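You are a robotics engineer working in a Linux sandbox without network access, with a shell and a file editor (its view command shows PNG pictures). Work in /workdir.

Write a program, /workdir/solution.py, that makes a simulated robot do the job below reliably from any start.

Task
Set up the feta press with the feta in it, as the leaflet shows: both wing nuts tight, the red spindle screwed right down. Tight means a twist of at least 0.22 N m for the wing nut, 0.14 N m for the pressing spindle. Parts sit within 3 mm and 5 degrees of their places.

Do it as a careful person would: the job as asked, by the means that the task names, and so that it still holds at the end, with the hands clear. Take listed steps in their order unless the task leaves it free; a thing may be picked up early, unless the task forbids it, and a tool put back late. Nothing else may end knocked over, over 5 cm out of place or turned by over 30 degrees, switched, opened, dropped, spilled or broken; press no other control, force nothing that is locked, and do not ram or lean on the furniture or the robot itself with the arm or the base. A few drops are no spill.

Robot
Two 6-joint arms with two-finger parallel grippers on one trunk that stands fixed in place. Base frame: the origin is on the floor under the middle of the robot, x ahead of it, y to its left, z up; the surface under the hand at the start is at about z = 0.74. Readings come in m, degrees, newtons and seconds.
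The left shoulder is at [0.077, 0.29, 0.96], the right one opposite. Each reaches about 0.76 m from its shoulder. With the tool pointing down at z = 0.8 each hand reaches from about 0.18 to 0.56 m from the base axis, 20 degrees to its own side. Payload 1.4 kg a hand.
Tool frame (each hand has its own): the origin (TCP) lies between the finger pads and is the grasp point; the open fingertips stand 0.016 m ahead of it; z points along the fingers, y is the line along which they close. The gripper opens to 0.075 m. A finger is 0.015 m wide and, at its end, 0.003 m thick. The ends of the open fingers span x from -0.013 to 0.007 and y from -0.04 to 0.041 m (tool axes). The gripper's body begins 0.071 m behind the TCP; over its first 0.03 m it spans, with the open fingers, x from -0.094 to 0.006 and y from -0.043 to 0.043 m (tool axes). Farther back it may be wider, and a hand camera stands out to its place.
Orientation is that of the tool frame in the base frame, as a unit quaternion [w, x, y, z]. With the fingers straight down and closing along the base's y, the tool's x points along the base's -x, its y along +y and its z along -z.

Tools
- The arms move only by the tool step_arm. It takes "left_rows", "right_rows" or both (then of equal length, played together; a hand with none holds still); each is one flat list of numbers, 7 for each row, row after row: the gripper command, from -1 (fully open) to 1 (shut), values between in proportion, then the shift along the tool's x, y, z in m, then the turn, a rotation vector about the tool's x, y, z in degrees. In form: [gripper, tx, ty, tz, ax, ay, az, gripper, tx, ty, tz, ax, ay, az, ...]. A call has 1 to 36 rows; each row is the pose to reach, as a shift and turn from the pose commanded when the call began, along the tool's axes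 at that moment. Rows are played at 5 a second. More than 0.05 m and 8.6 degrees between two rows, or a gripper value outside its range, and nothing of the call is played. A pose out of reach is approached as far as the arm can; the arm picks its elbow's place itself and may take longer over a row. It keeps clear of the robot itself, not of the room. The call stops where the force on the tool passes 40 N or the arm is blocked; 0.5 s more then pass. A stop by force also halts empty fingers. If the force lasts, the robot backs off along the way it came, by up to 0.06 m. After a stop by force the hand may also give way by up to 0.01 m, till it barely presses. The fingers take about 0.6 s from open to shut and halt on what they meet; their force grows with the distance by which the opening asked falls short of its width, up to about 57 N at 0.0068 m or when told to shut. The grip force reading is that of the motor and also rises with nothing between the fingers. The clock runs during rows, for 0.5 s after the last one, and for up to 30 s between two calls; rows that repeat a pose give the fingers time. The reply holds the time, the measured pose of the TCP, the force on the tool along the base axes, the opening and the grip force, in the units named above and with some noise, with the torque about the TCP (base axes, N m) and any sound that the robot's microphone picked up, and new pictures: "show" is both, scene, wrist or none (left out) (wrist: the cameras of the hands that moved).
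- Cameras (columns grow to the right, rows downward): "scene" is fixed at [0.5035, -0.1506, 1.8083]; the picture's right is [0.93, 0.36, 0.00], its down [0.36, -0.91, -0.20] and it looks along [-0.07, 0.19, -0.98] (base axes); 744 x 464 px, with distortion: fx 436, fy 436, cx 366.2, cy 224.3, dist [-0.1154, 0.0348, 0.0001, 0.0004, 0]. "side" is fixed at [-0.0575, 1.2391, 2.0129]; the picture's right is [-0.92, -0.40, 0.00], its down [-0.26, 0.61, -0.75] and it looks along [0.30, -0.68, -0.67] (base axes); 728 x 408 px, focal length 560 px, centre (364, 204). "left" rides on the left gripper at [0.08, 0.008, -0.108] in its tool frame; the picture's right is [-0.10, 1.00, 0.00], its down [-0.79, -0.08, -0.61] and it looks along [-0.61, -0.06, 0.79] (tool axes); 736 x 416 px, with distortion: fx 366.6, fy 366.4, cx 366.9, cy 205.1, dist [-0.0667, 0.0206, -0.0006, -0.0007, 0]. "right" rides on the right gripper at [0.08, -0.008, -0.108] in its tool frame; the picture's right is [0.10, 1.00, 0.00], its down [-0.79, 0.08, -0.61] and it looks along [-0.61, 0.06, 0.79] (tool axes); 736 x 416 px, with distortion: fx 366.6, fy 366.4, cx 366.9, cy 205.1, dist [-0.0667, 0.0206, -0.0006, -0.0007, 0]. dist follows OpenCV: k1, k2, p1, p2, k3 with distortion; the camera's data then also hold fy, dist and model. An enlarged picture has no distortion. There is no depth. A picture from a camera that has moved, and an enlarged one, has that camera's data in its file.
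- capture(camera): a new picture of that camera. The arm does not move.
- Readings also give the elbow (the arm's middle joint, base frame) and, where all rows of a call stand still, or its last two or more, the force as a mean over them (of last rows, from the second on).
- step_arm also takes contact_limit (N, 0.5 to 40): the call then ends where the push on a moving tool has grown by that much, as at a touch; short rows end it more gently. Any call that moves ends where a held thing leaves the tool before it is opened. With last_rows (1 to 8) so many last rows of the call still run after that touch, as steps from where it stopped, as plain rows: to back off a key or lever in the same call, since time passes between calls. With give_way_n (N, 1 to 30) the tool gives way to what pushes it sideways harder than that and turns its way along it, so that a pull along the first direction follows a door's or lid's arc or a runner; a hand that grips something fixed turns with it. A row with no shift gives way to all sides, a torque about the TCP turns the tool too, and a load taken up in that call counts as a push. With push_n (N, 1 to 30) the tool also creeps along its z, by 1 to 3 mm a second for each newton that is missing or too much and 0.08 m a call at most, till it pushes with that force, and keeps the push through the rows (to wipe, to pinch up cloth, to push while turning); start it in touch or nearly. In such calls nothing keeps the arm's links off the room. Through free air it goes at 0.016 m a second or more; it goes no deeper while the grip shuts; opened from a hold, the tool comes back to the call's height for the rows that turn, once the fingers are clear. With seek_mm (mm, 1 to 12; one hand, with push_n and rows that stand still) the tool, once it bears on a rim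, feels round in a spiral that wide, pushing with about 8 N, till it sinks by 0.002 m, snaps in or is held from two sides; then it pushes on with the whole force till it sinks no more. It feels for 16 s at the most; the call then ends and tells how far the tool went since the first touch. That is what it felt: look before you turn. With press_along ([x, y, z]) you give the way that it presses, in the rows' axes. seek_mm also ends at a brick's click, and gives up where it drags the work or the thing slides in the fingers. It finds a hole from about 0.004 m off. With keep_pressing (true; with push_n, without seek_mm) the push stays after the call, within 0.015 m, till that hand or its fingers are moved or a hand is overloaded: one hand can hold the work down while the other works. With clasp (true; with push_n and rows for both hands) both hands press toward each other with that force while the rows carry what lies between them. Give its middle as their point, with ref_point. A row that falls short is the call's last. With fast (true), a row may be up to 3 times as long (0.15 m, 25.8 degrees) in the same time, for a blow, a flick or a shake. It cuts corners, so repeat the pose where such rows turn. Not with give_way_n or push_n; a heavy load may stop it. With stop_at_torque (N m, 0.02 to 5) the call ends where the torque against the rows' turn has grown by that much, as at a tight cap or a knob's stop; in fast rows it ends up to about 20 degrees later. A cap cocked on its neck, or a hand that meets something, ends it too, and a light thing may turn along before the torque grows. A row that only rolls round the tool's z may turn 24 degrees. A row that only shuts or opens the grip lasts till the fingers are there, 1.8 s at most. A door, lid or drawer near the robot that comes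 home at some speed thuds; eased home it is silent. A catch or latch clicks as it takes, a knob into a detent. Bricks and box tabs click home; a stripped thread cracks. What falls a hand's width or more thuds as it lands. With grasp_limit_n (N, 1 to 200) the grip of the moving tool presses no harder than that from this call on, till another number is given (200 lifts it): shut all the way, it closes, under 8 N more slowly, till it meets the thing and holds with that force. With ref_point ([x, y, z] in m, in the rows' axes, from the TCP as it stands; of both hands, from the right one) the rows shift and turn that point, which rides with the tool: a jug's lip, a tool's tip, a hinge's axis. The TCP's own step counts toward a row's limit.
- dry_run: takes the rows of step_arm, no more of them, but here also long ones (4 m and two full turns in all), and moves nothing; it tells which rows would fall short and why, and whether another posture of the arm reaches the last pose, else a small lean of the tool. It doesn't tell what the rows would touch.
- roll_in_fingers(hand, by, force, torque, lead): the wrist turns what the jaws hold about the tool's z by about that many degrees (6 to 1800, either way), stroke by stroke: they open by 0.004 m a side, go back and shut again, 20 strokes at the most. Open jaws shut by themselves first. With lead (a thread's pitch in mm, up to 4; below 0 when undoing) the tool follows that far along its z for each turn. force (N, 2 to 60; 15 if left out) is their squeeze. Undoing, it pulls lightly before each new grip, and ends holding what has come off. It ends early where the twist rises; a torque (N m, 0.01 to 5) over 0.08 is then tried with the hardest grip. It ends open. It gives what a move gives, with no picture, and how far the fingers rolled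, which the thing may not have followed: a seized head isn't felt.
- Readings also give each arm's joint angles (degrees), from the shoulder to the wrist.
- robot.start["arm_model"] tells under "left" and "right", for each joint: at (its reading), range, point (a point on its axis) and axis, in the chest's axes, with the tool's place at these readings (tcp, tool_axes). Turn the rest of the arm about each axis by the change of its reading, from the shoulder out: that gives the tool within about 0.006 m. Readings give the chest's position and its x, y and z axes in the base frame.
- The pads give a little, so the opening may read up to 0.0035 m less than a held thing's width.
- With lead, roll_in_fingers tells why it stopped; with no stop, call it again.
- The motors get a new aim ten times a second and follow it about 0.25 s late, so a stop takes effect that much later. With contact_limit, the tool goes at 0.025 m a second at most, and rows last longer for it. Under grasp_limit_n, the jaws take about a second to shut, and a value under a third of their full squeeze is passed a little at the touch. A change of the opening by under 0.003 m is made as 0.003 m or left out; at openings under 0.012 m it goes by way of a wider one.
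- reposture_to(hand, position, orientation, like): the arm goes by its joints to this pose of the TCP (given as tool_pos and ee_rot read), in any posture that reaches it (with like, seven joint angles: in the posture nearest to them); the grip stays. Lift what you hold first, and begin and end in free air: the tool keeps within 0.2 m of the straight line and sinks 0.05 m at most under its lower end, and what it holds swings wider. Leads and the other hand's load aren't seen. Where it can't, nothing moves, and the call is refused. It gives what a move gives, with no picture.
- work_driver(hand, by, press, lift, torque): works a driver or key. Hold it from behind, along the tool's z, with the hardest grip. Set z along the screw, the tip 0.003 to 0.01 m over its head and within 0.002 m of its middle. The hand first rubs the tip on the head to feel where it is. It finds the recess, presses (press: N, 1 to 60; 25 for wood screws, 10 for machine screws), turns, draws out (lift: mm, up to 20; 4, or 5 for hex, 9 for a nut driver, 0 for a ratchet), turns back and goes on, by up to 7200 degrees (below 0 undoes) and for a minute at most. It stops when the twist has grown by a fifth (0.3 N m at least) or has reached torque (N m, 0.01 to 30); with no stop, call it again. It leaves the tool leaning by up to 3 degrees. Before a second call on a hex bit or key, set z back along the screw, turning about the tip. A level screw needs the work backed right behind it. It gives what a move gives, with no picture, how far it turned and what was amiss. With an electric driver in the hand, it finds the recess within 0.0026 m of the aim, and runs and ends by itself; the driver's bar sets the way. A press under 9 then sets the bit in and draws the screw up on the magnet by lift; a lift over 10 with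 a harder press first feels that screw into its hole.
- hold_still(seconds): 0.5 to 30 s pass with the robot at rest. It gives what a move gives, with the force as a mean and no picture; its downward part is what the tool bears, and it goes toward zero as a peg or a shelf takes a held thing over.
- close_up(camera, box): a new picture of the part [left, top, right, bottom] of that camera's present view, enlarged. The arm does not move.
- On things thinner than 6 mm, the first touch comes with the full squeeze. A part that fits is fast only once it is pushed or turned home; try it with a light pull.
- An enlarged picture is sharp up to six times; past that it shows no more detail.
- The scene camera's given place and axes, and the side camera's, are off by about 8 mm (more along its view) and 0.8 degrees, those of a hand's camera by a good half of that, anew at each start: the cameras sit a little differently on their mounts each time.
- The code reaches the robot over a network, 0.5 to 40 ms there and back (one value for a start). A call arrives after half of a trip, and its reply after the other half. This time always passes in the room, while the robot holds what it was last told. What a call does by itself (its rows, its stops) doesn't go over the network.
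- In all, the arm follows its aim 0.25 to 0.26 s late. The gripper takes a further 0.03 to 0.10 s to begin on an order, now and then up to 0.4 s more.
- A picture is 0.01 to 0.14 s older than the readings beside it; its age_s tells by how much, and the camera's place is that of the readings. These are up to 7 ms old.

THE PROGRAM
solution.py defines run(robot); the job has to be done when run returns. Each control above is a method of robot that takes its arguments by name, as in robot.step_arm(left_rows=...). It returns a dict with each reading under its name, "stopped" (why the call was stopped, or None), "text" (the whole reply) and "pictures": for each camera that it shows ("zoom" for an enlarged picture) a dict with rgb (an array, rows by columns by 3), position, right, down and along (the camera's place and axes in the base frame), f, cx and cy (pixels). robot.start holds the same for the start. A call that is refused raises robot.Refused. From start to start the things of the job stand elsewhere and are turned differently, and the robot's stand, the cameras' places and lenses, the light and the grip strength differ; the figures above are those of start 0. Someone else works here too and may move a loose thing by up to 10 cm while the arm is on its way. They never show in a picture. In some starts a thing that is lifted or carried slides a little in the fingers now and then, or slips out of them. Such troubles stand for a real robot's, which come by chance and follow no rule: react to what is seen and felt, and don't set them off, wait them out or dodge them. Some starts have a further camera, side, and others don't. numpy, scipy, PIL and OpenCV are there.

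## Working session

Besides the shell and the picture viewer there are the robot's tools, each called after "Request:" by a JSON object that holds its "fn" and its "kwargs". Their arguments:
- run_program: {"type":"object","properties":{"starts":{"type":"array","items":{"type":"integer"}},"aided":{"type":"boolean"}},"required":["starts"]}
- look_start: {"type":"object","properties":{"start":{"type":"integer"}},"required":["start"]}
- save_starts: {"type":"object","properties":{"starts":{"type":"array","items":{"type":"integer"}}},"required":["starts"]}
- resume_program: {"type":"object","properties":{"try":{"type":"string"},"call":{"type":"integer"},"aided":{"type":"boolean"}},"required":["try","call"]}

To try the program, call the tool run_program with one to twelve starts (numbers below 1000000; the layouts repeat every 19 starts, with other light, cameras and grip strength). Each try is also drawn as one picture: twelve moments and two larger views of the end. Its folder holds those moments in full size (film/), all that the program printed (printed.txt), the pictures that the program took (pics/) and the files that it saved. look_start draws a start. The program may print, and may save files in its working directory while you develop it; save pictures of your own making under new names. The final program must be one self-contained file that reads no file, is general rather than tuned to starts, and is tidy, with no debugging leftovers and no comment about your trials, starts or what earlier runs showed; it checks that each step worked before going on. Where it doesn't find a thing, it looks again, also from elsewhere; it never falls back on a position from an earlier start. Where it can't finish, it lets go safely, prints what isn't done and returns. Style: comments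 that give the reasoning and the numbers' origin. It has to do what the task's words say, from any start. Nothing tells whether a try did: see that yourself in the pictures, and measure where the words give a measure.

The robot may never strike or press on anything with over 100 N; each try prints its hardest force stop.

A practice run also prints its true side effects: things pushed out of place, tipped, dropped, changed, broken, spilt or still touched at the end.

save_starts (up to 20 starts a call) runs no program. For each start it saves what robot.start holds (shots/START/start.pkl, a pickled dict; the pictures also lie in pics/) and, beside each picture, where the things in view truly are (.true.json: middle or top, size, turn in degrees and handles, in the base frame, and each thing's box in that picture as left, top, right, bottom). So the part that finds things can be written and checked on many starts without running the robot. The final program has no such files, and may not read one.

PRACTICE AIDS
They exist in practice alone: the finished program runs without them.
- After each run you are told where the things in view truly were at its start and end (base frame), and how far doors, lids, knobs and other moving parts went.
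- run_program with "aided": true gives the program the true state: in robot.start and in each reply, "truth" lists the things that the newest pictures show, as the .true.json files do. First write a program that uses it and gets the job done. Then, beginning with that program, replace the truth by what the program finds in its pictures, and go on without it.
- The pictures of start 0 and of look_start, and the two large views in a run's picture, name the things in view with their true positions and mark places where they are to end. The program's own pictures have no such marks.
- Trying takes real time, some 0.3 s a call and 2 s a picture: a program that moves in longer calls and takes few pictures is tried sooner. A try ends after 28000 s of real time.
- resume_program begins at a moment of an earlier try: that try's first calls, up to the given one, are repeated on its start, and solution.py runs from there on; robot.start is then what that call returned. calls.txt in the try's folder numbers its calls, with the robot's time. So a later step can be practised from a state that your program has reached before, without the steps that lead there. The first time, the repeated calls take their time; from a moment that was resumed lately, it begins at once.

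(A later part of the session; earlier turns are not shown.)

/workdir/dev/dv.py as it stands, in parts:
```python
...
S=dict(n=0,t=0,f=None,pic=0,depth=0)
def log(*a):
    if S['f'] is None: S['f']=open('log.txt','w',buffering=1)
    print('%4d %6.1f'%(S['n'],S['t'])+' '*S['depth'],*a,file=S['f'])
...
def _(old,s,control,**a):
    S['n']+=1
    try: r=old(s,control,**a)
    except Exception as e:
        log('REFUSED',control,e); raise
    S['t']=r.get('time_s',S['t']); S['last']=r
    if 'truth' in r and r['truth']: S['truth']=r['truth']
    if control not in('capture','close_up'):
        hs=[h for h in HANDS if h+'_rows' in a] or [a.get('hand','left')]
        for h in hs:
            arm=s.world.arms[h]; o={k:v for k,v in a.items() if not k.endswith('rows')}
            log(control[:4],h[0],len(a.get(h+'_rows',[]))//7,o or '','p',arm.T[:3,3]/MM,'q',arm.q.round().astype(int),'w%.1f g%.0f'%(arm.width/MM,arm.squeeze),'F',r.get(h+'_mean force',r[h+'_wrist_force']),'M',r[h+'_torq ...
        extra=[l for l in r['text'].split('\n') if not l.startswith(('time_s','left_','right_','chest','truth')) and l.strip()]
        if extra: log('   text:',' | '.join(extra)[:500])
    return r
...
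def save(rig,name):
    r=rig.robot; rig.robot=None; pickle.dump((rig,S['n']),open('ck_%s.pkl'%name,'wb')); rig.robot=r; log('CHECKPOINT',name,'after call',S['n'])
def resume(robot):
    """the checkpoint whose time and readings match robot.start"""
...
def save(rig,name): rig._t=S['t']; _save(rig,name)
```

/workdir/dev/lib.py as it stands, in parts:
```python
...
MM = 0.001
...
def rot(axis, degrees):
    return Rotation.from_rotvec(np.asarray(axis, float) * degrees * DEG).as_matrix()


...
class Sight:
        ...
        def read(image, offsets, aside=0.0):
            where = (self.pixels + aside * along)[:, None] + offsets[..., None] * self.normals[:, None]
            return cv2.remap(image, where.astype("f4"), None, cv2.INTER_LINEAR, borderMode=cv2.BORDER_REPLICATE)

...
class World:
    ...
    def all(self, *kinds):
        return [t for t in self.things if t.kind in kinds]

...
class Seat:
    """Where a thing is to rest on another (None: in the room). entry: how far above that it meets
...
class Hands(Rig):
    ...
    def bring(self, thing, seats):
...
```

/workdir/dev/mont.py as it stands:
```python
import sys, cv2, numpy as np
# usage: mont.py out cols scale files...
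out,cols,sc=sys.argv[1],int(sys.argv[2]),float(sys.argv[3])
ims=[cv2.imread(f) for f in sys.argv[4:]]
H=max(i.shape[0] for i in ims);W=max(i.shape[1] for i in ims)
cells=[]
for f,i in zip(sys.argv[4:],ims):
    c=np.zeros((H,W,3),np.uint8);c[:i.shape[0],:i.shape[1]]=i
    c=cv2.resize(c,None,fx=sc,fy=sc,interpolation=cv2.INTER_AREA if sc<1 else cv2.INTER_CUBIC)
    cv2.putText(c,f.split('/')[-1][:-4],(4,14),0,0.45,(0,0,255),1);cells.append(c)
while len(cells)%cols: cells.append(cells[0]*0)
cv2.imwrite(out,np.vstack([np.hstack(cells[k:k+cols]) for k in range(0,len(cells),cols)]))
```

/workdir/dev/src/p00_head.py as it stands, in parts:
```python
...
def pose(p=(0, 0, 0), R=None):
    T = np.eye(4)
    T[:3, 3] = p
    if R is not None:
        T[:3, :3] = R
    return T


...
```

```bash
cd /workdir; dev/lg 008_start15 0 47 230| grep -v 'route\|steer\|step'; echo; dev/lg 008_start2 76 112 170| grep -v 'route\|steer'; grep -h "edge\|base \[" runs/008_start*/log.txt | cut -c1-330
```

```text
 0 0.0 >> survey
 12 9.1 see base scene f1443 True [0.79 0.98 n573 s13] d [-7.6 -3. -18.2 -0.6 2.7 -0.4]
 12 9.1 see leaflet scene f525 True [0.69 0.88 n168 s3] d [-0.1 11.6 0.1 0.8 -0.7 -0.]
 12 9.1 see green board scene f1443 True [0.78 0.76 n253 s57] d [1.6 4.4 14.3 -0.3 -0.8 0.3]
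 12 9.1 see white board scene f1443 True [0.42 0.87 n204 s7] d [-10. -4.6 2.5 -0.8 -0. 3.4]
 12 9.1 see bar scene f1443 True [0.77 0.83 n472 s38] d [0.5 -0.5 -1.7 0.1 2.5 0.]
 12 9.1 see drain scene f1443 True [0.84 1.00 n730 s1] d [1.1 -0.8 4.9 -0.7 -0.6 0.1]
 12 9.1 see mould scene f1443 True [0.69 0.88 n456 s13] d [-0.1 -0.1 4.2 0.5 1. -0.]
 12 9.1 see plate scene f1443 True [0.78 0.88 n285 s0] d [-0.2 -0.2 -0.7 0. 0. -0.]
 12 9.1 see tube scene f1443 True [0.84 0.94 n142 s14] d [1.5 0.5 0.6 0.7 -1.7 2.]
 12 9.1 see tube scene f1443 True [0.86 0.97 n142 s0] d [0.5 -0.4 1.5 0. -0. 1.1]
 12 9.1 see spindle scene f1443 True [0.78 0.97 n208 s1] d [-0.1 0. -0. 0.3 0.1 -0.]
 12 9.1 see tray scene f1443 True [0.77 1.00 n565 s0] d [0. -0.1 0.4 -0. 0.1 0.]
 12 9.1 see feta scene f1443 True [0.83 0.98 n122 s7] d [0.4 0. 1.5 -0. -0.8 0.]
 12 9.1 see nut scene f1443 True [0.80 0.93 n168 s0] d [-0. -0. -0.1 0.1 -0. 0.]
 12 9.1 see nut scene f1443 True [0.78 0.95 n226 s0] d [-0. -0. -0.1 0.1 -0.1 0.2]
 12 9.1 edge 0.1990000000000001 ['base', 'leaflet', 'green board', 'white board', 'bar', 'drain', 'mould', 'plate', 'tube', 'tube', 'spindle', 'tray', 'feta', 'nut', 'nut']
 12 9.1 base [6 31 -3] green board [8 32 -8] white board [72 155 -8] bar [5 28 -1] drain [15 33 21] mould [4 40 -10] plate [7 33 -1] tube [11 39 0] tube [10 39 2] spindle [4 29 1] tray [12 36 5] feta [7 30 1] nut [7 34 0] nut [6 3
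 12 9.1 >> calibrate left
 14 27.8 see base left f366 True [0.82 1.00 n481 s5] d [-9.2 -27.8 0.6 -0.8 0.8 4.8]
 14 27.8 see drain left f366 False [0.45 0.75 n647 s9] d [0. 0. 0. 0. 0. -0.]
 14 27.8 see feta left f366 True [0.84 1.00 n125 s44] d [-6.7 -0.6 -7.6 0.6 0.2 -1.]
 16 31.3 see base left f366 True [0.72 0.90 n530 s3] d [-0.5 -1.6 0.8 -0.4 -0.3 0.1]
 16 31.3 errors [-0. -0.2 -0. -0.6 0.5 2.5 0. 0.1 -0. 0.3 0. 0.] [5.5 21.5 1.4]
 16 31.3 >> calibrate right
 19 44.3 see base right f366 True [0.82 0.98 n462 s3] d [-3.8 -27.8 3.7 -1. -0.7 -1.1]
 19 44.3 see drain right f366 False [0.43 0.54 n654 s10] d [0. 0. 0. -0. -0. 0.]
 21 47.0 see base right f366 True [0.82 0.99 n531 s2] d [-1.2 1. -0.6 0.2 -0. 0.2]
 21 47.0 see bar right f366 True [0.72 0.59 n247 s12] d [0.1 0.5 -3.6 0.2 -0.4 0.1]
 21 47.0 errors [0.3 0.1 -0.5 -0.7 1.1 -0.5 0. 0.2 -0.1 0.4 -0.1 0.] [8.6 14.2 5.9]
 21 47.0 base [8 23 -1] green board [17 25 -8] white board [59 150 -8] bar [13 24 -1] drain [8 27 21] mould [-7 30 -10] plate [12 23 -1] tube [-1 34 0] tube [-1 31 2] spindle [15 24 1] tray [2 35 5] feta [13 24 -1] nut [16 23 0] n
 21 47.0 CHECKPOINT cal after call 21
 21 47.0 leg tray left grasp [-24.6 46. 21.7] z [0.26, 0.0, -0.97] y [0.0, 1.0, 0.0] direct cpu 0.7
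 21 47.0 >> take left tray 
 24 58.9 see mould left f366 True [0.81 0.99 n250 s6] d [11.6 -9.4 9.6 -0.3 -0.5 0.3]
 24 58.9 see tube left f366 True [0.62 0.82 n116 s99] d [-6.3 1.9 -8.7 0.4 1.2 1.6]
 24 58.9 see tube left f366 True [0.81 0.93 n140 s43] d [-4. 1.5 -9.4 -0.8 1.1 -5.3]
 24 58.9 see tray left f366 True [0.67 1.00 n362 s25] [0.78 1.00 n360 s34] d [-2.4 -1.5 -9.4 -4.6 -0.3 1.2]
 27 61.2 see drain left f366 False [0.26 0.70 n339 s14] d [0. -0. 0. 0. 0. 0.]
 27 61.2 see tube left f366 True [0.83 0.96 n66 s2] d [-0.5 -1. -0.6 -0.2 0.1 -0.2]
 27 61.2 see tray left f366 True [0.69 1.00 n511 s10] [0.69 1.00 n511 s2] d [0.5 -0.3 -0.6 -0.5 -1.4 -0.8]
 33 68.2 >> check_hold left
 34 68.2 see drain left f366 False [0.31 0.81 n295 s28] d [0. -0. 0. -0. 0. -0.]
 34 68.2 see tray left f366 True [0.70 1.00 n361 s4] [0.71 1.00 n361 s0] d [-0.4 2. -0.9 -0.3 -0.1 -0.1]
 34 68.2 >> put left 
 36 74.4 see base left f366 True [0.77 1.00 n141 s2] [0.78 0.94 n138 s1] d [2.2 0.4 -0.6 -0.4 -0.4 0.3]
 36 74.4 >> check_hold left 
 36 74.4 see feta left f366 True [0.84 0.77 n115 s2] d [-0.6 -0.2 -0.5 0.2 0.5 -0.2]
 36 74.4 see tray left f366 True [0.68 0.97 n304 s22] [0.68 0.97 n304 s1] d [0.5 -0. 1.4 1.9 -1.1 0.2]
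 40 77.5 see base left f366 True [0.81 1.00 n140 s1] [0.81 1.00 n140 s0] d [-0.2 0.7 -0.3 0.3 0.1 -0.]
 40 77.5 >> check_hold left 
 40 77.5 see tray left f366 True [0.74 0.95 n282 s3] [0.72 0.95 n286 s1] d [0.3 0.2 0.1 -0.4 -0.3 0.5]
 45 82.7 text: left joints allow a turn about the tool's z of: [120.0, -120.0] | stopped in row 2 (left hand): the force on the tool changed by as much as was asked; the commanded pose now lies on the row's line, as far along as t
 45 82.7 >> let_go left 
 File "solution.py", line 12, in run
 R.bring(one('drain'),seats(one('tray'),3,14.6,5)); save(R,'drain')
 ~~~~~~~^^^^^^^^^^^^^^^^^^^^^^^^^^^^^^^^^^^^^^^^^^
 File "/workdir/dev/lib.py", line 1461, in bring
 self.put(arm, seat, width)
 ~~~~~~~~^^^^^^^^^^^^^^^^^^
 File "/workdir/dev/dv.py", line 24, in new
 def new(*a,**k): return f(old,*a,**k)
 ~^^^^^^^^^^^^
 File "/workdir/dev/dv.py", line 66, in f
 try: return old(s,*a,**k)
 ~~~^^^^^^^^^^
 File "/workdir/dev/lib.py", line 1442, in put
 raise Trouble(f"the {thing.kind} doesn't go down into its place")
lib.Trouble: the drain doesn't go down into its place


 76 114.9 step l 2 p [362. 63.5 832.6] q [-45 52 66 76 8 29] w15.2 g0 F [-0.3, 0.1, -0.5] M [-0.03, 0.01, -0.02] 
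 77 114.9 see drain left f366 True [0.81 1.00 n647 s5] [0.81 1.00 n659 s0] d [-0.8 -0.1 1.6 -0.7 0.6 -0.1]
 77 114.9 CHECKPOINT drain after call 77
 77 114.9 leg mould left grasp [0. 0. 52.] z [0.0, 0.0, -1.0] y [0.0, 1.0, 0.0] direct cpu 0.5
 77 114.9 >> take left mould 
 78 121.4 step l 26 p [270.5 269.7 869.3] q [3 -3 133 53 -2 -74] w74.4 g0 F [0.81, 0.13, 0.22] M [0.02, 0.02, 0.0] 
 79 121.4 see mould left f366 True [0.85 0.94 n352 s12] [0.85 0.94 n352 s5] d [3.1 3.5 5.1 -0. -0.3 -0.1]
 80 122.8 step l 3 p [274.7 271.5 820.3] q [4 4 138 40 -1 -74] w74.4 g0 F [0.1, -0.3, 0.0] M [-0.01, 0.02, -0.01] 
 81 122.8 see mould left f366 True [0.85 0.92 n361 s2] [0.85 0.92 n361 s0] d [-0.6 1.4 0.2 0.1 0. -0.1]
 82 124.0 step l 2 p [274.4 272.3 813.6] q [4 5 139 38 -2 -73] w74.4 g0 F [0.4, 0.4, 0.3] M [0.01, 0.02, 0.01] 
 83 125.5 step l 2 {'contact_limit': 5} p [274.8 272.4 795.4] q [4 8 140 33 -2 -73] w74.4 g0 F [0.1, 0.2, 0.3] M [0.0, -0.02, 0.0] 
 84 126.4 step l 2 p [275. 272.2 793.9] q [4 8 141 33 -1 -73] w74.4 g0 F [1.2, -0.1, 0.3] M [-0.03, 0.01, -0.01] 
 85 127.6 step l 1 {'grasp_limit_n': 30} p [275.1 272.2 794.] q [4 8 141 33 -1 -73] w65.4 g31 F [-0.24, 0.11, 1.32] M [0.03, -0.09, 0.03] 
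 86 128.5 step l 2 p [274.7 272.7 818.2] q [4 4 138 40 -1 -73] w65.4 g31 F [0.6, 0.2, -0.6] M [-0.03, 0.0, -0.05] 
 86 128.5 >> check_hold left
 87 128.5 see mould left f366 True [0.85 0.98 n378 s1] [0.85 0.98 n378 s0] d [-0.4 -0.6 0.5 0.1 0.3 -0.]
 87 128.5 >> put left 
 88 131.9 step l 13 p [419.3 98. 877.5] q [-25 43 67 71 -2 -41] w65.4 g30 F [-1.59, 0.67, -0.94] M [0.0, -0.01, 0.05] 
 89 131.9 see base out of sight
 89 131.9 see drain left f366 False [0.31 0.58 n315 s7] d [0. -0. -0. -0. 0. 0.]
 89 131.9 >> check_hold left 
 89 131.9 see drain left f366 False [0.31 0.58 n315 s7] d [0. -0. -0. -0. 0. 0.]
 89 131.9 see feta left f366 True [0.85 0.86 n55 s1] d [-0.5 0.7 -1.6 -0. 0.1 0.2]
 89 131.9 see mould left f366 True [0.84 0.93 n378 s0] [0.84 0.93 n378 s0] d [0. -0. 0. -0. -0. -0.]
 90 133.2 step l 2 p [418.1 97.2 854.] q [-25 45 69 68 -2 -41] w65.4 g31 F [0.3, -0.6, 0.4] M [0.03, 0.01, 0.03] 
 91 134.2 step l 2 p [418.8 96.9 850.4] q [-25 45 70 67 -2 -41] w65.4 g30 F [0.7, -1.2, -0.8] M [0.0, -0.02, 0.01] 
 92 135.1 step l 2 p [419.2 96.6 851.3] q [-25 45 70 67 -2 -41] w65.4 g31 F [1.7, -0.9, 0.0] M [-0.01, 0.01, 0.01] 
 93 136.1 step l 2 p [419.5 96.9 853.] q [-25 45 70 67 -2 -41] w65.4 g31 F [2.1, -1.1, -0.3] M [0.02, 0.0, 0.03] 
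 94 136.1 see base out of sight
 94 136.1 see drain left f366 False [0.33 0.60 n299 s13] d [0. 0. -0. 0. -0. 0.]
 94 136.1 >> check_hold left 
 94 136.1 see mould left f366 True [0.84 0.94 n378 s0] [0.84 0.94 n378 s0] d [0. 0. 0. 0. -0. 0.]
 95 137.3 step l 2 p [418.3 96.8 845.8] q [-25 45 72 65 -2 -41] w65.4 g30 F [-0.5, 0.5, 0.3] M [-0.01, 0.01, 0.0] 
 96 138.3 step l 2 p [418.7 97.4 844.] q [-25 45 72 65 -2 -41] w65.4 g30 F [0.2, -1.2, -0.2] M [0.01, 0.01, -0.04] 
 97 139.2 step l 2 p [418.7 96.1 843.6] q [-25 45 72 65 -2 -41] w65.4 g30 F [0.9, 1.0, -0.3] M [0.05, 0.02, -0.02] 
 98 140.2 step l 2 p [419.3 97.4 843.1] q [-25 46 72 65 -2 -41] w65.4 g30 F [-2.4, 0.5, -1.1] M [0.01, -0.03, 0.03] 
 99 141.2 step l 2 {'contact_limit': 4} p [418.6 96.8 841.7] q [-25 45 72 65 -2 -41] w65.4 g31 F [-1.3, 0.5, -0.5] M [0.03, 0.02, 0.0] STOP stopped in row 1 (left hand): 
 99 141.2 text: left joints allow a turn about the tool's z of: [160.0, -70.0] | stopped in row 1 (left hand): the force on the tool changed by as much as was asked; the 
 100 142.1 step l 2 p [419.7 96.4 845.6] q [-25 45 71 65 -2 -41] w65.4 g31 F [-0.2, 0.0, -0.9] M [0.0, -0.04, -0.02] 
 101 142.1 see base left f366 False [0.24 0.00 n54 s7] [0.23 0.00 n37 s2] d [0. -0. -0. -0. 0. -0.]
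 101 142.1 see drain left f366 False [0.31 0.59 n296 s9] d [0. 0. -0. 0. -0. 0.]
 101 142.1 >> check_hold left 
 101 142.1 see mould left f366 True [0.83 0.94 n382 s4] [0.83 0.94 n383 s0] d [0.8 0.2 -0.1 0.2 -1. 0.]
 102 143.5 step l 2 p [419.5 97.2 845.9] q [-25 46 70 67 -2 -41] w65.4 g30 F [-1.7, 0.7, 0.0] M [0.01, -0.05, -0.02] 
 103 144.4 step l 2 p [419.2 97. 843.1] q [-25 47 70 67 -3 -41] w65.4 g31 F [-1.9, 0.7, 0.0] M [0.03, 0.04, 0.0] 
 104 145.4 step l 2 p [418.2 96.9 843.2] q [-25 47 70 67 -3 -41] w65.4 g30 F [-2.0, 0.4, -1.3] M [0.04, -0.02, 0.01] 
 105 146.3 step l 2 p [419. 97.3 842.8] q [-24 46 70 66 -3 -41] w65.4 g30 F [1.2, -1.1, 2.0] M [0.07, -0.13, 0.01] 
 106 147.3 step l 2 {'contact_limit': 4} p [418.3 97.2 841.7] q [-24 47 70 66 -3 -41] w65.4 g31 F [-2.7, -0.1, -0.7] M [0.02, -0.02, 0.0] STOP stopped in row 1 (left hand
 106 147.3 text: left joints allow a turn about the tool's z of: [160.0, -70.0] | stopped in row 1 (left hand): the force on the tool changed by as much as was asked; the
 107 148.3 step l 2 p [419.1 96.3 845.7] q [-25 46 70 67 -3 -41] w65.4 g30 F [2.4, -1.6, -0.9] M [-0.02, 0.01, 0.02] 
 108 148.3 see base out of sight
 108 148.3 see drain left f366 False [0.33 0.57 n316 s22] d [0. 0. -0. -0. 0. -0.]
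 108 148.3 >> check_hold left 
 108 148.3 see feta left f366 True [0.85 0.64 n60 s0] d [0.3 0.2 -0.4 -0. -0.1 0.1]
 108 148.3 see mould left f366 True [0.83 0.90 n390 s10] [0.83 0.90 n390 s0] d [1.3 0.3 -0.1 0.4 -1.6 0.]
 109 149.6 step l 2 p [419.4 96.6 845.8] q [-24 48 68 69 -4 -40] w65.4 g31 F [-0.9, 1.0, -1.2] M [0.01, -0.01, 0.03] 
 110 150.6 step l 2 p [419.5 96.8 843.5] q [-24 48 68 69 -4 -40] w65.4 g30 F [-0.2, 0.6, 0.4] M [-0.01, -0.02, -0.01] 
 111 151.5 step l 2 p [418.4 97.2 842.8] q [-24 48 68 69 -4 -40] w65.4 g31 F [-0.2, -1.4, -0.7] M [0.04, -0.03, 0.04] 
 112 152.4 step l 2 p [418.9 97.3 843.8] q [-24 48 68 69 -4 -40] w65.4 g30 F [1.2, 0.2, -1.4] M [-0.01, 0.04, 0.0] 
 File "solution.py", line 13, in run
 R.bring(one('mould'),seats(one('drain'),6,21.5,2)); save(R,'mould')
 ~~~~~~~^^^^^^^^^^^^^^^^^^^^^^^^^^^^^^^^^^^^^^^^^^^
 File "/workdir/dev/lib.py", line 1461, in bring
 self.put(arm, seat, width)
 ~~~~~~~~^^^^^^^^^^^^^^^^^^
 File "/workdir/dev/dv.py", line 24, in new
 def new(*a,**k): return f(old,*a,**k)
 ~^^^^^^^^^^^^
 File "/workdir/dev/dv.py", line 66, in f
 try: return old(s,*a,**k)
 ~~~^^^^^^^^^^
 File "/workdir/dev/lib.py", line 1442, in put
 raise Trouble(f"the {thing.kind} doesn't go down into its place")
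lib.Trouble: the mould doesn't go down into its place

  12    9.1 edge 0.1990000000000001 ['base', 'leaflet', 'green board', 'white board', 'bar', 'drain', 'mould', 'plate', 'tube', 'tube', 'spindle', 'tray', 'feta', 'nut', 'nut']
  12    9.1 base [ 6 31 -3] green board [ 8 32 -8] white board [ 72 155  -8] bar [ 5 28 -1] drain [15 33 21] mould [  4  40 -10] plate [ 7 33 -1] tube [11 39  0] tube [10 39  2] spindle [ 4 29  1] tray [12 36  5] feta [ 7 30  1] nut [ 7 34  0] nut [ 6 32  0]
  21   47.0 base [ 8 23 -1] green board [17 25 -8] white board [ 59 150  -8] bar [13 24 -1] drain [ 8 27 21] mould [ -7  30 -10] plate [12 23 -1] tube [-1 34  0] tube [-1 31  2] spindle [15 24  1] tray [ 2 35  5] feta [13 24 -1] nut [16 23  0] nut [16 23  0]
   9    8.7 edge 0.2030000000000001 ['base', 'leaflet', 'green board', 'white board', 'bar', 'drain', 'mould', 'plate', 'tube', 'tube', 'spindle', 'tray', 'feta', 'nut', 'nut']
   9    8.7 base [-5  8  1] green board [ -8   8 -11] white board [-1  8 -8] bar [-8  6  0] drain [-2  8  0] mould [ 0 10  1] plate [-8  8 -1] tube [0 8 0] tube [0 9 0] spindle [-9  6  0] tray [  2  10 -12] feta [-11   9  -3] nut [-10   8   0] nut [-9  9  0]
  18   45.4 base [-5  5  0] green board [ -8   6 -11] white board [-1  5 -8] bar [-8  4  0] drain [-1  5  0] mould [0 8 1] plate [-7  5 -1] tube [0 5 0] tube [0 6 0] spindle [-8  4  0] tray [  2   8 -12] feta [-10   6  -3] nut [-9  5  0] nut [-9  6  0]
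  12    8.4 edge 0.1990000000000001 ['base', 'leaflet', 'green board', 'white board', 'bar', 'drain', 'mould', 'plate', 'tube', 'tube', 'spindle', 'tray', 'feta', 'nut', 'nut']
  12    8.4 base [ 0  3 -1] green board [  0   3 -11] white board [ -32 -484   -7] bar [-1  4  0] drain [ -2   6 -11] mould [ -3   5 -10] plate [-2  4 -9] tube [ -3   6 -12] tube [ -2   8 -12] spindle [-1  4  0] tray [ -4   6 -13] feta [-1  4 -1] nut [0 3 0] nut [0 4 0]
  21   45.7 base [ 1  3 -4] green board [  2   2 -11] white board [ -30 -485   -7] bar [2 3 1] drain [-1  4 -9] mould [ -2   3 -10] plate [ 1  2 -4] tube [ -2   5 -12] tube [ -2   6 -12] spindle [2 3 0] tray [ -3   5 -13] feta [ 1  3 -1] nut [2 2 0] nut [2 2 0]
  12    7.5 edge 0.1930000000000001 ['base', 'leaflet', 'green board', 'white board', 'bar', 'drain', 'mould', 'plate', 'tube', 'tube', 'spindle', 'tray', 'feta', 'nut', 'nut']
  12    7.5 base [-4 -8 -1] green board [ -7  -8 -10] white board [-3 -9 -7] bar [-6 -9  0] drain [-1 -8  0] mould [-1 -7 -2] plate [ -2  -9 -14] tube [ 0 -9  0] tube [ 0 -8  0] spindle [-7 -9  0] tray [-2 -5 -1] feta [-2 -8 -7] nut [-6 -7  0] nut [-7 -8  0]
  21   48.8 base [-2 -6 -2] green board [ -5  -5 -10] white board [-2 -6 -6] bar [-4 -6  0] drain [ 0 -6  0] mould [ 0 -5 -1] plate [-2 -6 -4] tube [ 1 -7  0] tube [ 1 -5  0] spindle [-5 -7  0] tray [-1 -3 -1] feta [-2 -6 -2] nut [-4 -5  0] nut [-4 -6  0]
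```

View /workdir/runs/008_start15/ov/survey.jpg

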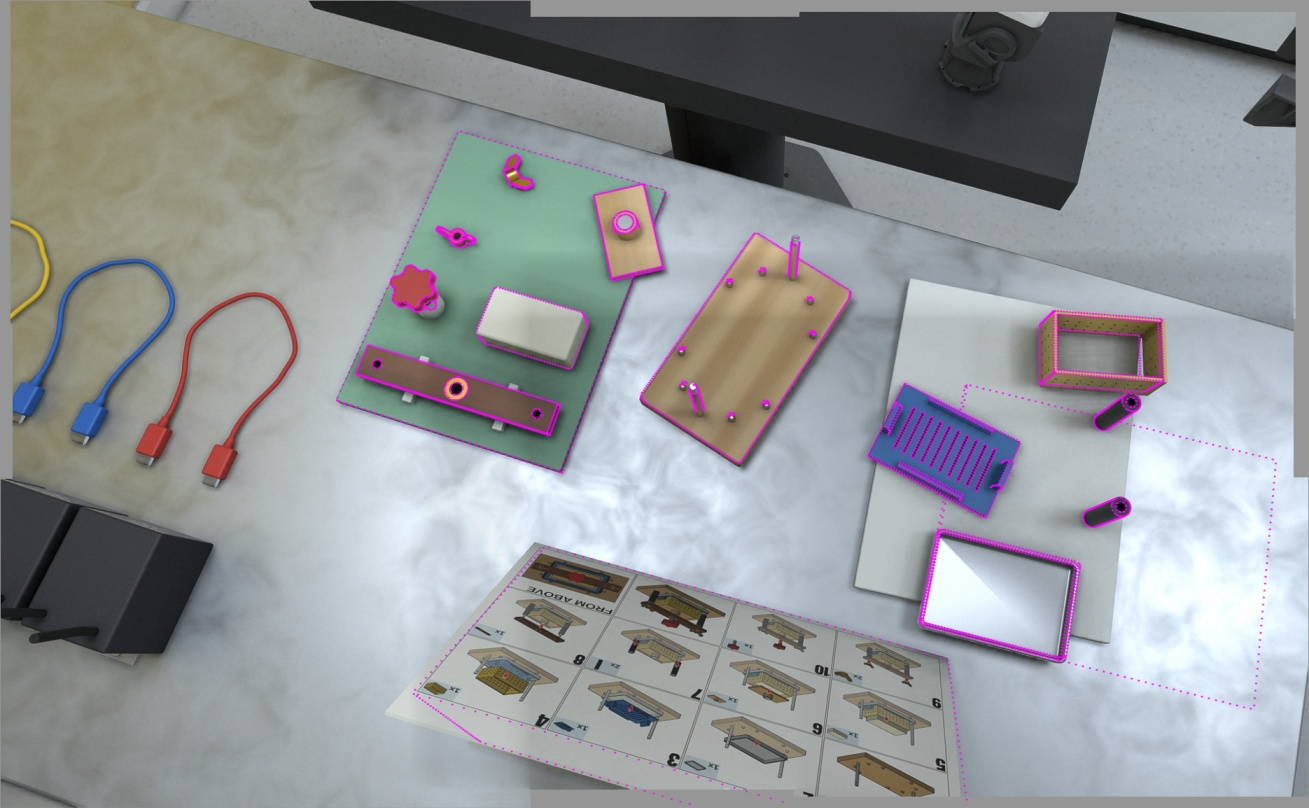

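```bash
cd /workdir; python3 - <<'E'
p='dev/dv.py'; s=open(p).read()
s=s.replace("""    S['n']+=1
""","""    S['n']+=1; before={x.hand:x.read for x in s.arms}
""").replace("""    if control not in('capture','close_up'):
""","""    if control not in('capture','close_up'):
        with open('moves.pkl','ab') as f: pickle.dump((S['n'],control,a,before,{k:v for k,v in r.items() if k not in('pictures','truth')}),f)
""").replace("""not l.startswith(('time_s','left_','right_','chest','truth')) and l.strip()""","""not l.startswith(('time_s','left_','right_','chest','truth','left joints allow','right joints allow','stopped in row')) and l.strip()""")
s=s.replace("""('STOP '+str(r['stopped']))""","""('STOP '+str(r['stopped']).replace('the force on the tool changed by as much as was asked','touch')[:110])""")
open(p,'w').write(s)
E
cat > solution.py <<'E'
import sys; sys.path.insert(0,'/workdir/dev')
from dv import *
def run(robot):
    R,name=resume(robot); w=R.world
    try:
        one=lambda k:w.all(k)[0]; base=one('base')
        for t,x in zip(w.all('tube'),(-88,88)):
            R.bring(t,[Seat(base,pose(np.array([x,0,25])*MM,rot(Z,a)),109*MM,10*MM) for a in range(0,360,30)])
        save(R,'tubes')
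        R.bring(one('bar'),[Seat(base,pose(111*MM*Z,rot(Z,a)),23*MM,3*MM) for a in (0,180)]); save(R,'bar')
    except Exception as e:
        log(traceback.format_exc()); print(repr(e))
E
python3 - <<'E'
import sys; sys.path.insert(0,'/workdir/dev')
import os; os.chdir('/tmp')
from dv import *
r,n=pickle.load(open('/workdir/runs/008_start8/ck_plate.pkl','rb')); print(n,r._t)
E
tail -3 runs/008_start8/calls.txt
```

```text
199 244.4
197 244.4 s step_arm
198 244.5 s capture
199 244.7 s close_up
```

Request:
{"fn": "resume_program", "kwargs": {"try": "008_start8", "call": 199, "aided": true}}

```text
start 8: the program ran to its end; ended at 366 s after 112 calls; force stops 0; side effects: fp bar is still touched; picture: runs/009_start8/film.png
truly, at the start (base frame, m): press base middle [0.385, 0.229, 0.807], turned -154.0 degrees; drip tray middle [0.508, 0.477, 0.761], turned -90.0 degrees; drain plate middle [0.386, 0.478, 0.766], turned -90.0 degrees; cheese mould middle [0.27, 0.422, 0.779], turned -105.0 degrees; feta block middle [0.45, 0.04, 0.772], turned 146.0 degrees; pressing plate middle [0.329, 0.044, 0.767], turned 105.0 degrees; cross bar middle [0.551, -0.053, 0.769], turned -92.0 degrees; spacer tube middle [0.347, 0.608, 0.795], turned -90.0 degrees; spacer tube middle [0.447, 0.608, 0.795], turned -90.0 degrees; wing nut middle [0.371, -0.045, 0.76], turned 23.0 degrees; wing nut middle [0.334, -0.145, 0.76], turned -159.0 degrees; pressing spindle middle [0.482, -0.148, 0.773], turned 96.0 degrees; red lead middle [0.556, -0.31, 0.743]; blue lead middle [0.556, -0.46, 0.743]; white prep board middle [0.397, 0.513, 0.753], turned -90.0 degrees; green prep board middle [0.431, -0.049, 0.757], turned -92.0 degrees
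truly, at the end (base frame, m): press base middle [0.385, 0.229, 0.807], turned -154.0 degrees; drip tray middle [0.385, 0.229, 0.773], turned -154.0 degrees; drain plate middle [0.383, 0.23, 0.782], turned 26.0 degrees; cheese mould middle [0.382, 0.231, 0.801], turned -154.0 degrees; feta block middle [0.382, 0.229, 0.794], turned -154.0 degrees; pressing plate middle [0.383, 0.231, 0.829], turned 27.0 degrees; cross bar middle [0.383, 0.227, 0.886], turned 27.0 degrees; spacer tube middle [0.463, 0.268, 0.807], turned 3.0 degrees; spacer tube middle [0.306, 0.189, 0.807], turned 56.0 degrees; wing nut middle [0.373, -0.044, 0.76], turned 23.0 degrees; wing nut middle [0.336, -0.144, 0.76], turned -159.0 degrees; pressing spindle middle [0.482, -0.148, 0.773], turned 96.0 degrees; green prep board middle [0.431, -0.049, 0.757], turned -92.0 degrees; white prep board middle [0.397, 0.513, 0.753], turned -90.0 degrees; feta press leaflet middle [0.726, 0.214, 0.873], turned -93.0 degrees
Trouble("the bar doesn't go down into its place")
```

```bash
cd /workdir; dev/lg 009_start8 0 400 170| grep 'leg\|contact_l\|!!\|>> put'; dev/lg 009_start8 268 298 170| grep -v 'route'; ls runs/009_start8/ov | tail -12
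```

```text
 199 0.0 leg tube left grasp [0. 0. 84.] z [0.0, 0.0, -1.0] y [0.97, 0.26, 0.0] direct cpu 0.6
 210 256.1 step l 2 {'contact_limit': 5} p [446.9 602. 837.9] q [34 52 61 67 -1 110] w31.8 g0 F [-0.6, 0.2, 0.1] M [0.04, 0.03, 0.01] 
 218 262.4 >> put left 
 230 279.4 step l 4 {'contact_limit': 4} p [303. 182.1 851.6] q [-14 7 128 45 -2 -87] w16.3 g27 F [-0.4, -0.1, 0.6] M [-0.03, 0.03, 0.0] 
 234 281.2 leg tube left grasp [-1.6 1.6 83.7] z [0.18, -0.18, -0.97] y [0.71, 0.71, 0.0] direct cpu 0.1
 244 293.0 step l 2 {'contact_limit': 5} p [346.4 604.9 837.5] q [48 39 83 59 -16 97] w32.2 g0 F [-0.5, -0.4, 0.4] M [-0.01, -0.02, -0.03] 
 251 298.1 >> put left 
 263 313.9 step l 4 {'contact_limit': 4} p [459.1 261.8 846.5] q [-4 31 95 44 10 -47] w17.0 g26 F [-1.8, -0.5, 0.8] M [0.0, 0.01, 0.0] 
 267 316.0 leg bar left grasp [4.5 1.6 14.6] z [-0.5, -0.18, -0.85] y [-0.0, -0.98, 0.21] direct cpu 1.4
 279 334.5 step l 2 {'contact_limit': 5} p [545.9 -59. 778.7] q [-33 70 44 40 -22 56] w41.1 g0 F [0.1, -0.1, 0.8] M [0.0, 0.02, -0.01] 
 285 339.4 >> put left 
 293 350.0 step l 2 {'contact_limit': 4} p [378.6 220.5 889.3] q [-22 11 115 41 29 -43] w33.3 g27 F [-1.3, -0.3, -0.4] M [0.02, 0.0, -0.01] STOP stopped in row 1 (left ha
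 298 354.4 step l 2 {'contact_limit': 4} p [379.9 220.3 888.6] q [-22 11 115 40 28 -43] w32.9 g28 F [-0.9, 0.5, -0.4] M [-0.02, -0.01, -0.04] STOP stopped in row 1 (left 
 305 360.5 step l 2 {'contact_limit': 4} p [379.3 220.4 888.2] q [-22 10 117 38 28 -42] w31.8 g26 F [-1.1, 0.9, -1.1] M [-0.01, -0.01, 0.0] STOP stopped in row 1 (left ha
 310 365.0 step l 2 {'contact_limit': 4} p [379.1 221.1 888.1] q [-19 4 124 29 21 -41] w31.8 g26 F [-1.0, 0.2, -1.3] M [0.04, -0.03, 0.0] STOP stopped in row 1 (left hand
 311 366.0 !! put the bar doesn't go down into its place
 268 324.5 step l 31 p [538.9 -34.8 844.7] q [-32 59 48 46 -21 57] w74.7 g0 F [1.5, -1.1, 0.4] M [0.0, 0.04, 0.03] 
 269 324.5 see spindle left f366 True [0.70 0.94 n207 s3] d [-2.4 0. 0.9 -0.3 0.4 -0.4]
 269 324.5 see bar left f366 True [0.85 0.84 n245 s4] [0.85 0.89 n245 s1] d [-0.5 -2. -1.4 0.2 0.2 0.2]
 270 326.3 step l 3 p [541.8 -42.5 799.6] q [-32 63 53 37 -22 57] w41.1 g0 F [1.3, -0.4, -0.4] M [0.02, 0.03, 0.0] 
 271 327.2 step l 2 p [540.1 -45.1 797.1] q [-33 63 53 37 -21 57] w41.1 g0 F [-1.0, 0.8, -0.7] M [0.0, -0.01, -0.02] 
 272 328.2 step l 2 p [541.3 -45.3 796.4] q [-32 64 50 39 -22 57] w41.1 g0 F [-2.2, 0.9, 0.2] M [0.01, -0.03, -0.04] 
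 273 329.1 step l 2 p [538.3 -42.6 792.] q [-32 64 51 39 -22 57] w41.1 g0 F [2.0, -0.9, -0.9] M [-0.05, 0.0, 0.01] 
 273 329.1 steer miss [-2.1 0.9 -4.7 0.3 0.9 -0.1]
 274 329.1 see bar left f366 True [0.83 0.86 n269 s3] [0.83 0.87 n269 s0] d [0.8 -1.7 -0.3 -0.2 0.4 -0.]
 275 330.2 step l 2 p [542.6 -46.9 796.3] q [-32 64 50 39 -22 56] w41.1 g0 F [-2.4, 1.5, 0.2] M [-0.03, -0.01, -0.04] 
 276 331.1 step l 2 p [542.9 -48. 792.7] q [-33 65 49 39 -22 56] w41.1 g0 F [-1.5, 1.3, 0.4] M [0.0, -0.03, 0.01] 
 277 332.1 step l 2 p [541.2 -46.7 789.8] q [-33 65 50 39 -21 56] w41.1 g0 F [1.6, -0.3, -0.2] M [0.03, -0.01, 0.01] 
 278 333.0 step l 2 p [541.5 -46.7 791.8] q [-32 65 49 39 -22 56] w41.1 g0 F [1.5, -0.5, 0.3] M [-0.02, 0.02, -0.02] 
 278 333.0 steer miss [-0.4 0.3 -0.4 -0.1 0.3 0.]
 279 334.5 step l 2 {'contact_limit': 5} p [545.9 -59. 778.7] q [-33 70 44 40 -22 56] w41.1 g0 F [0.1, -0.1, 0.8] M [0.0, 0.02, -0.01] 
 280 335.4 step l 2 p [544.2 -56.2 773.] q [-33 70 45 39 -21 56] w41.1 g0 F [0.3, -0.8, 0.3] M [-0.02, 0.04, -0.01] 
 281 336.4 step l 2 p [544.6 -56.4 772.8] q [-33 69 45 38 -21 56] w41.1 g0 F [1.5, 0.2, 1.2] M [0.01, 0.01, -0.01] 
 282 337.3 step l 2 p [545.3 -57.2 774.8] q [-33 69 45 39 -21 56] w41.1 g0 F [-1.0, 0.8, -0.2] M [0.02, 0.0, -0.02] 
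 282 337.3 steer miss [0.4 -0. -0.4 -0.1 -0.1 -0.]
 283 338.4 step l 1 {'grasp_limit_n': 30} p [545.5 -57. 776.7] q [-33 70 44 40 -21 56] w33.7 g28 F [-0.55, 0.7, -0.05] M [0.01, -0.04, 0.02] 
 284 339.4 step l 2 p [544.6 -57.2 797.4] q [-33 68 42 43 -21 56] w33.3 g28 F [-0.7, 0.6, -1.7] M [0.0, 0.02, 0.01] 
 284 339.4 >> check_hold left
 285 339.4 see bar left f366 True [0.80 0.72 n258 s2] [0.80 0.77 n258 s0] d [-0.2 -1.3 -0.6 0.1 0.1 0.2]
 285 339.4 >> put left 
 286 344.7 step l 23 p [379.2 215.9 925.4] q [-22 9 108 50 27 -43] w33.3 g28 F [0.51, -0.56, -0.99] M [-0.01, 0.0, -0.01] 
 287 344.7 see base out of sight
 287 344.7 >> check_hold left 
 287 344.7 see bar left f366 True [0.82 0.85 n260 s0] [0.82 0.85 n260 s0] d [0.2 0. -0.1 -0. 0. -0.]
 288 345.8 step l 2 p [376.1 220.3 904.] q [-22 10 113 45 28 -44] w33.3 g28 F [0.2, -0.3, -0.4] M [-0.01, 0.03, 0.0] 
 289 346.8 step l 2 p [378.6 219.1 901.1] q [-22 11 112 45 28 -44] w33.3 g28 F [-0.9, 0.4, -1.1] M [0.02, -0.04, -0.01] 
 289 346.8 steer miss [0.6 -0. -0.5 0. 0.1 0.2]
 290 346.8 see base left f366 True [0.83 1.00 n60 s1] [0.84 1.00 n61 s0] d [0.7 1.2 0.2 0. 0.1 0.1]
 290 346.8 >> check_hold left 
 290 346.8 see bar left f366 True [0.85 0.85 n259 s0] [0.85 0.89 n259 s0] d [0.1 0.1 -0. 0.1 0. 0.]
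 291 348.0 step l 2 p [378.3 219.9 892.8] q [-22 11 114 43 29 -44] w33.3 g28 F [0.1, -0.1, 0.0] M [0.0, 0.0, 0.03] 
 292 348.9 step l 2 p [378.4 219.5 892.8] q [-22 11 114 43 28 -44] w33.3 g27 F [0.9, 0.1, -0.8] M [0.0, 0.0, -0.01] 
 292 348.9 steer miss [-0.3 -0.3 0.1 0.1 -0. 0.1]
 293 350.0 step l 2 {'contact_limit': 4} p [378.6 220.5 889.3] q [-22 11 115 41 29 -43] w33.3 g27 F [-1.3, -0.3, -0.4] M [0.02, 0.0, -0.01] STOP stopped in row 1 (left ha
 294 350.9 step l 2 p [379.5 221. 894.7] q [-22 11 114 43 29 -43] w33.3 g28 F [0.2, -0.6, -0.1] M [0.0, 0.03, 0.02] 
 295 350.9 see base left f366 True [0.83 1.00 n62 s1] [0.83 1.00 n62 s0] d [1. 0.2 0.3 -0. -0. -0.1]
 295 350.9 >> check_hold left 
 295 350.9 see bar left f366 True [0.85 0.82 n259 s3] [0.85 0.83 n259 s0] d [-0.1 0. 0.1 0.1 0.7 0.4]
 296 352.4 step l 2 p [378.1 220.3 892.8] q [-22 11 115 41 28 -43] w33.3 g28 F [0.3, 0.2, -1.1] M [0.04, 0.0, 0.04] 
 297 353.3 step l 2 p [379. 220. 892.6] q [-22 11 115 41 28 -43] w33.3 g28 F [0.3, 0.1, -1.2] M [0.01, -0.03, 0.02] 
 297 353.3 steer miss [-0.3 -0. -0. -0.1 0. 0.2]
 298 354.4 step l 2 {'contact_limit': 4} p [379.9 220.3 888.6] q [-22 11 115 40 28 -43] w32.9 g28 F [-0.9, 0.5, -0.4] M [-0.02, -0.01, -0.04] STOP stopped in row 1 (left 
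 File "solution.py", line 10, in run
 R.bring(one('bar'),[Seat(base,pose(111*MM*Z,rot(Z,a)),23*MM,3*MM) for a in (0,180)]); save(R,'bar')
 ~~~~~~~^^^^^^^^^^^^^^^^^^^^^^^^^^^^^^^^^^^^^^^^^^^^^^^^^^^^^^^^^^^^^^^^^^^^^^^^^^^^^
 File "/workdir/dev/lib.py", line 1461, in bring
 self.put(arm, seat, width)
 ~~~~~~~~^^^^^^^^^^^^^^^^^^
 File "/workdir/dev/dv.py", line 24, in new
 def new(*a,**k): return f(old,*a,**k)
 ~^^^^^^^^^^^^
 File "/workdir/dev/dv.py", line 67, in f
 try: return old(s,*a,**k)
 ~~~^^^^^^^^^^
 File "/workdir/dev/lib.py", line 1442, in put
 raise Trouble(f"the {thing.kind} doesn't go down into its place")
lib.Trouble: the bar doesn't go down into its place

0269_bar.jpg
0274_bar.jpg
0285_bar.jpg
0287_bar.jpg
0290_bar.jpg
0290_base.jpg
0295_bar.jpg
0295_base.jpg
0300_bar.jpg
0300_base.jpg
0307_bar.jpg
0307_base.jpg
```

```bash
cd /workdir/runs/009_start8/ov; python3 /workdir/dev/mont.py /workdir/pics/m.png 2 1 0290_bar.jpg 0290_base.jpg 0300_base.jpg 0307_bar.jpg
```

```text
(no output)
```

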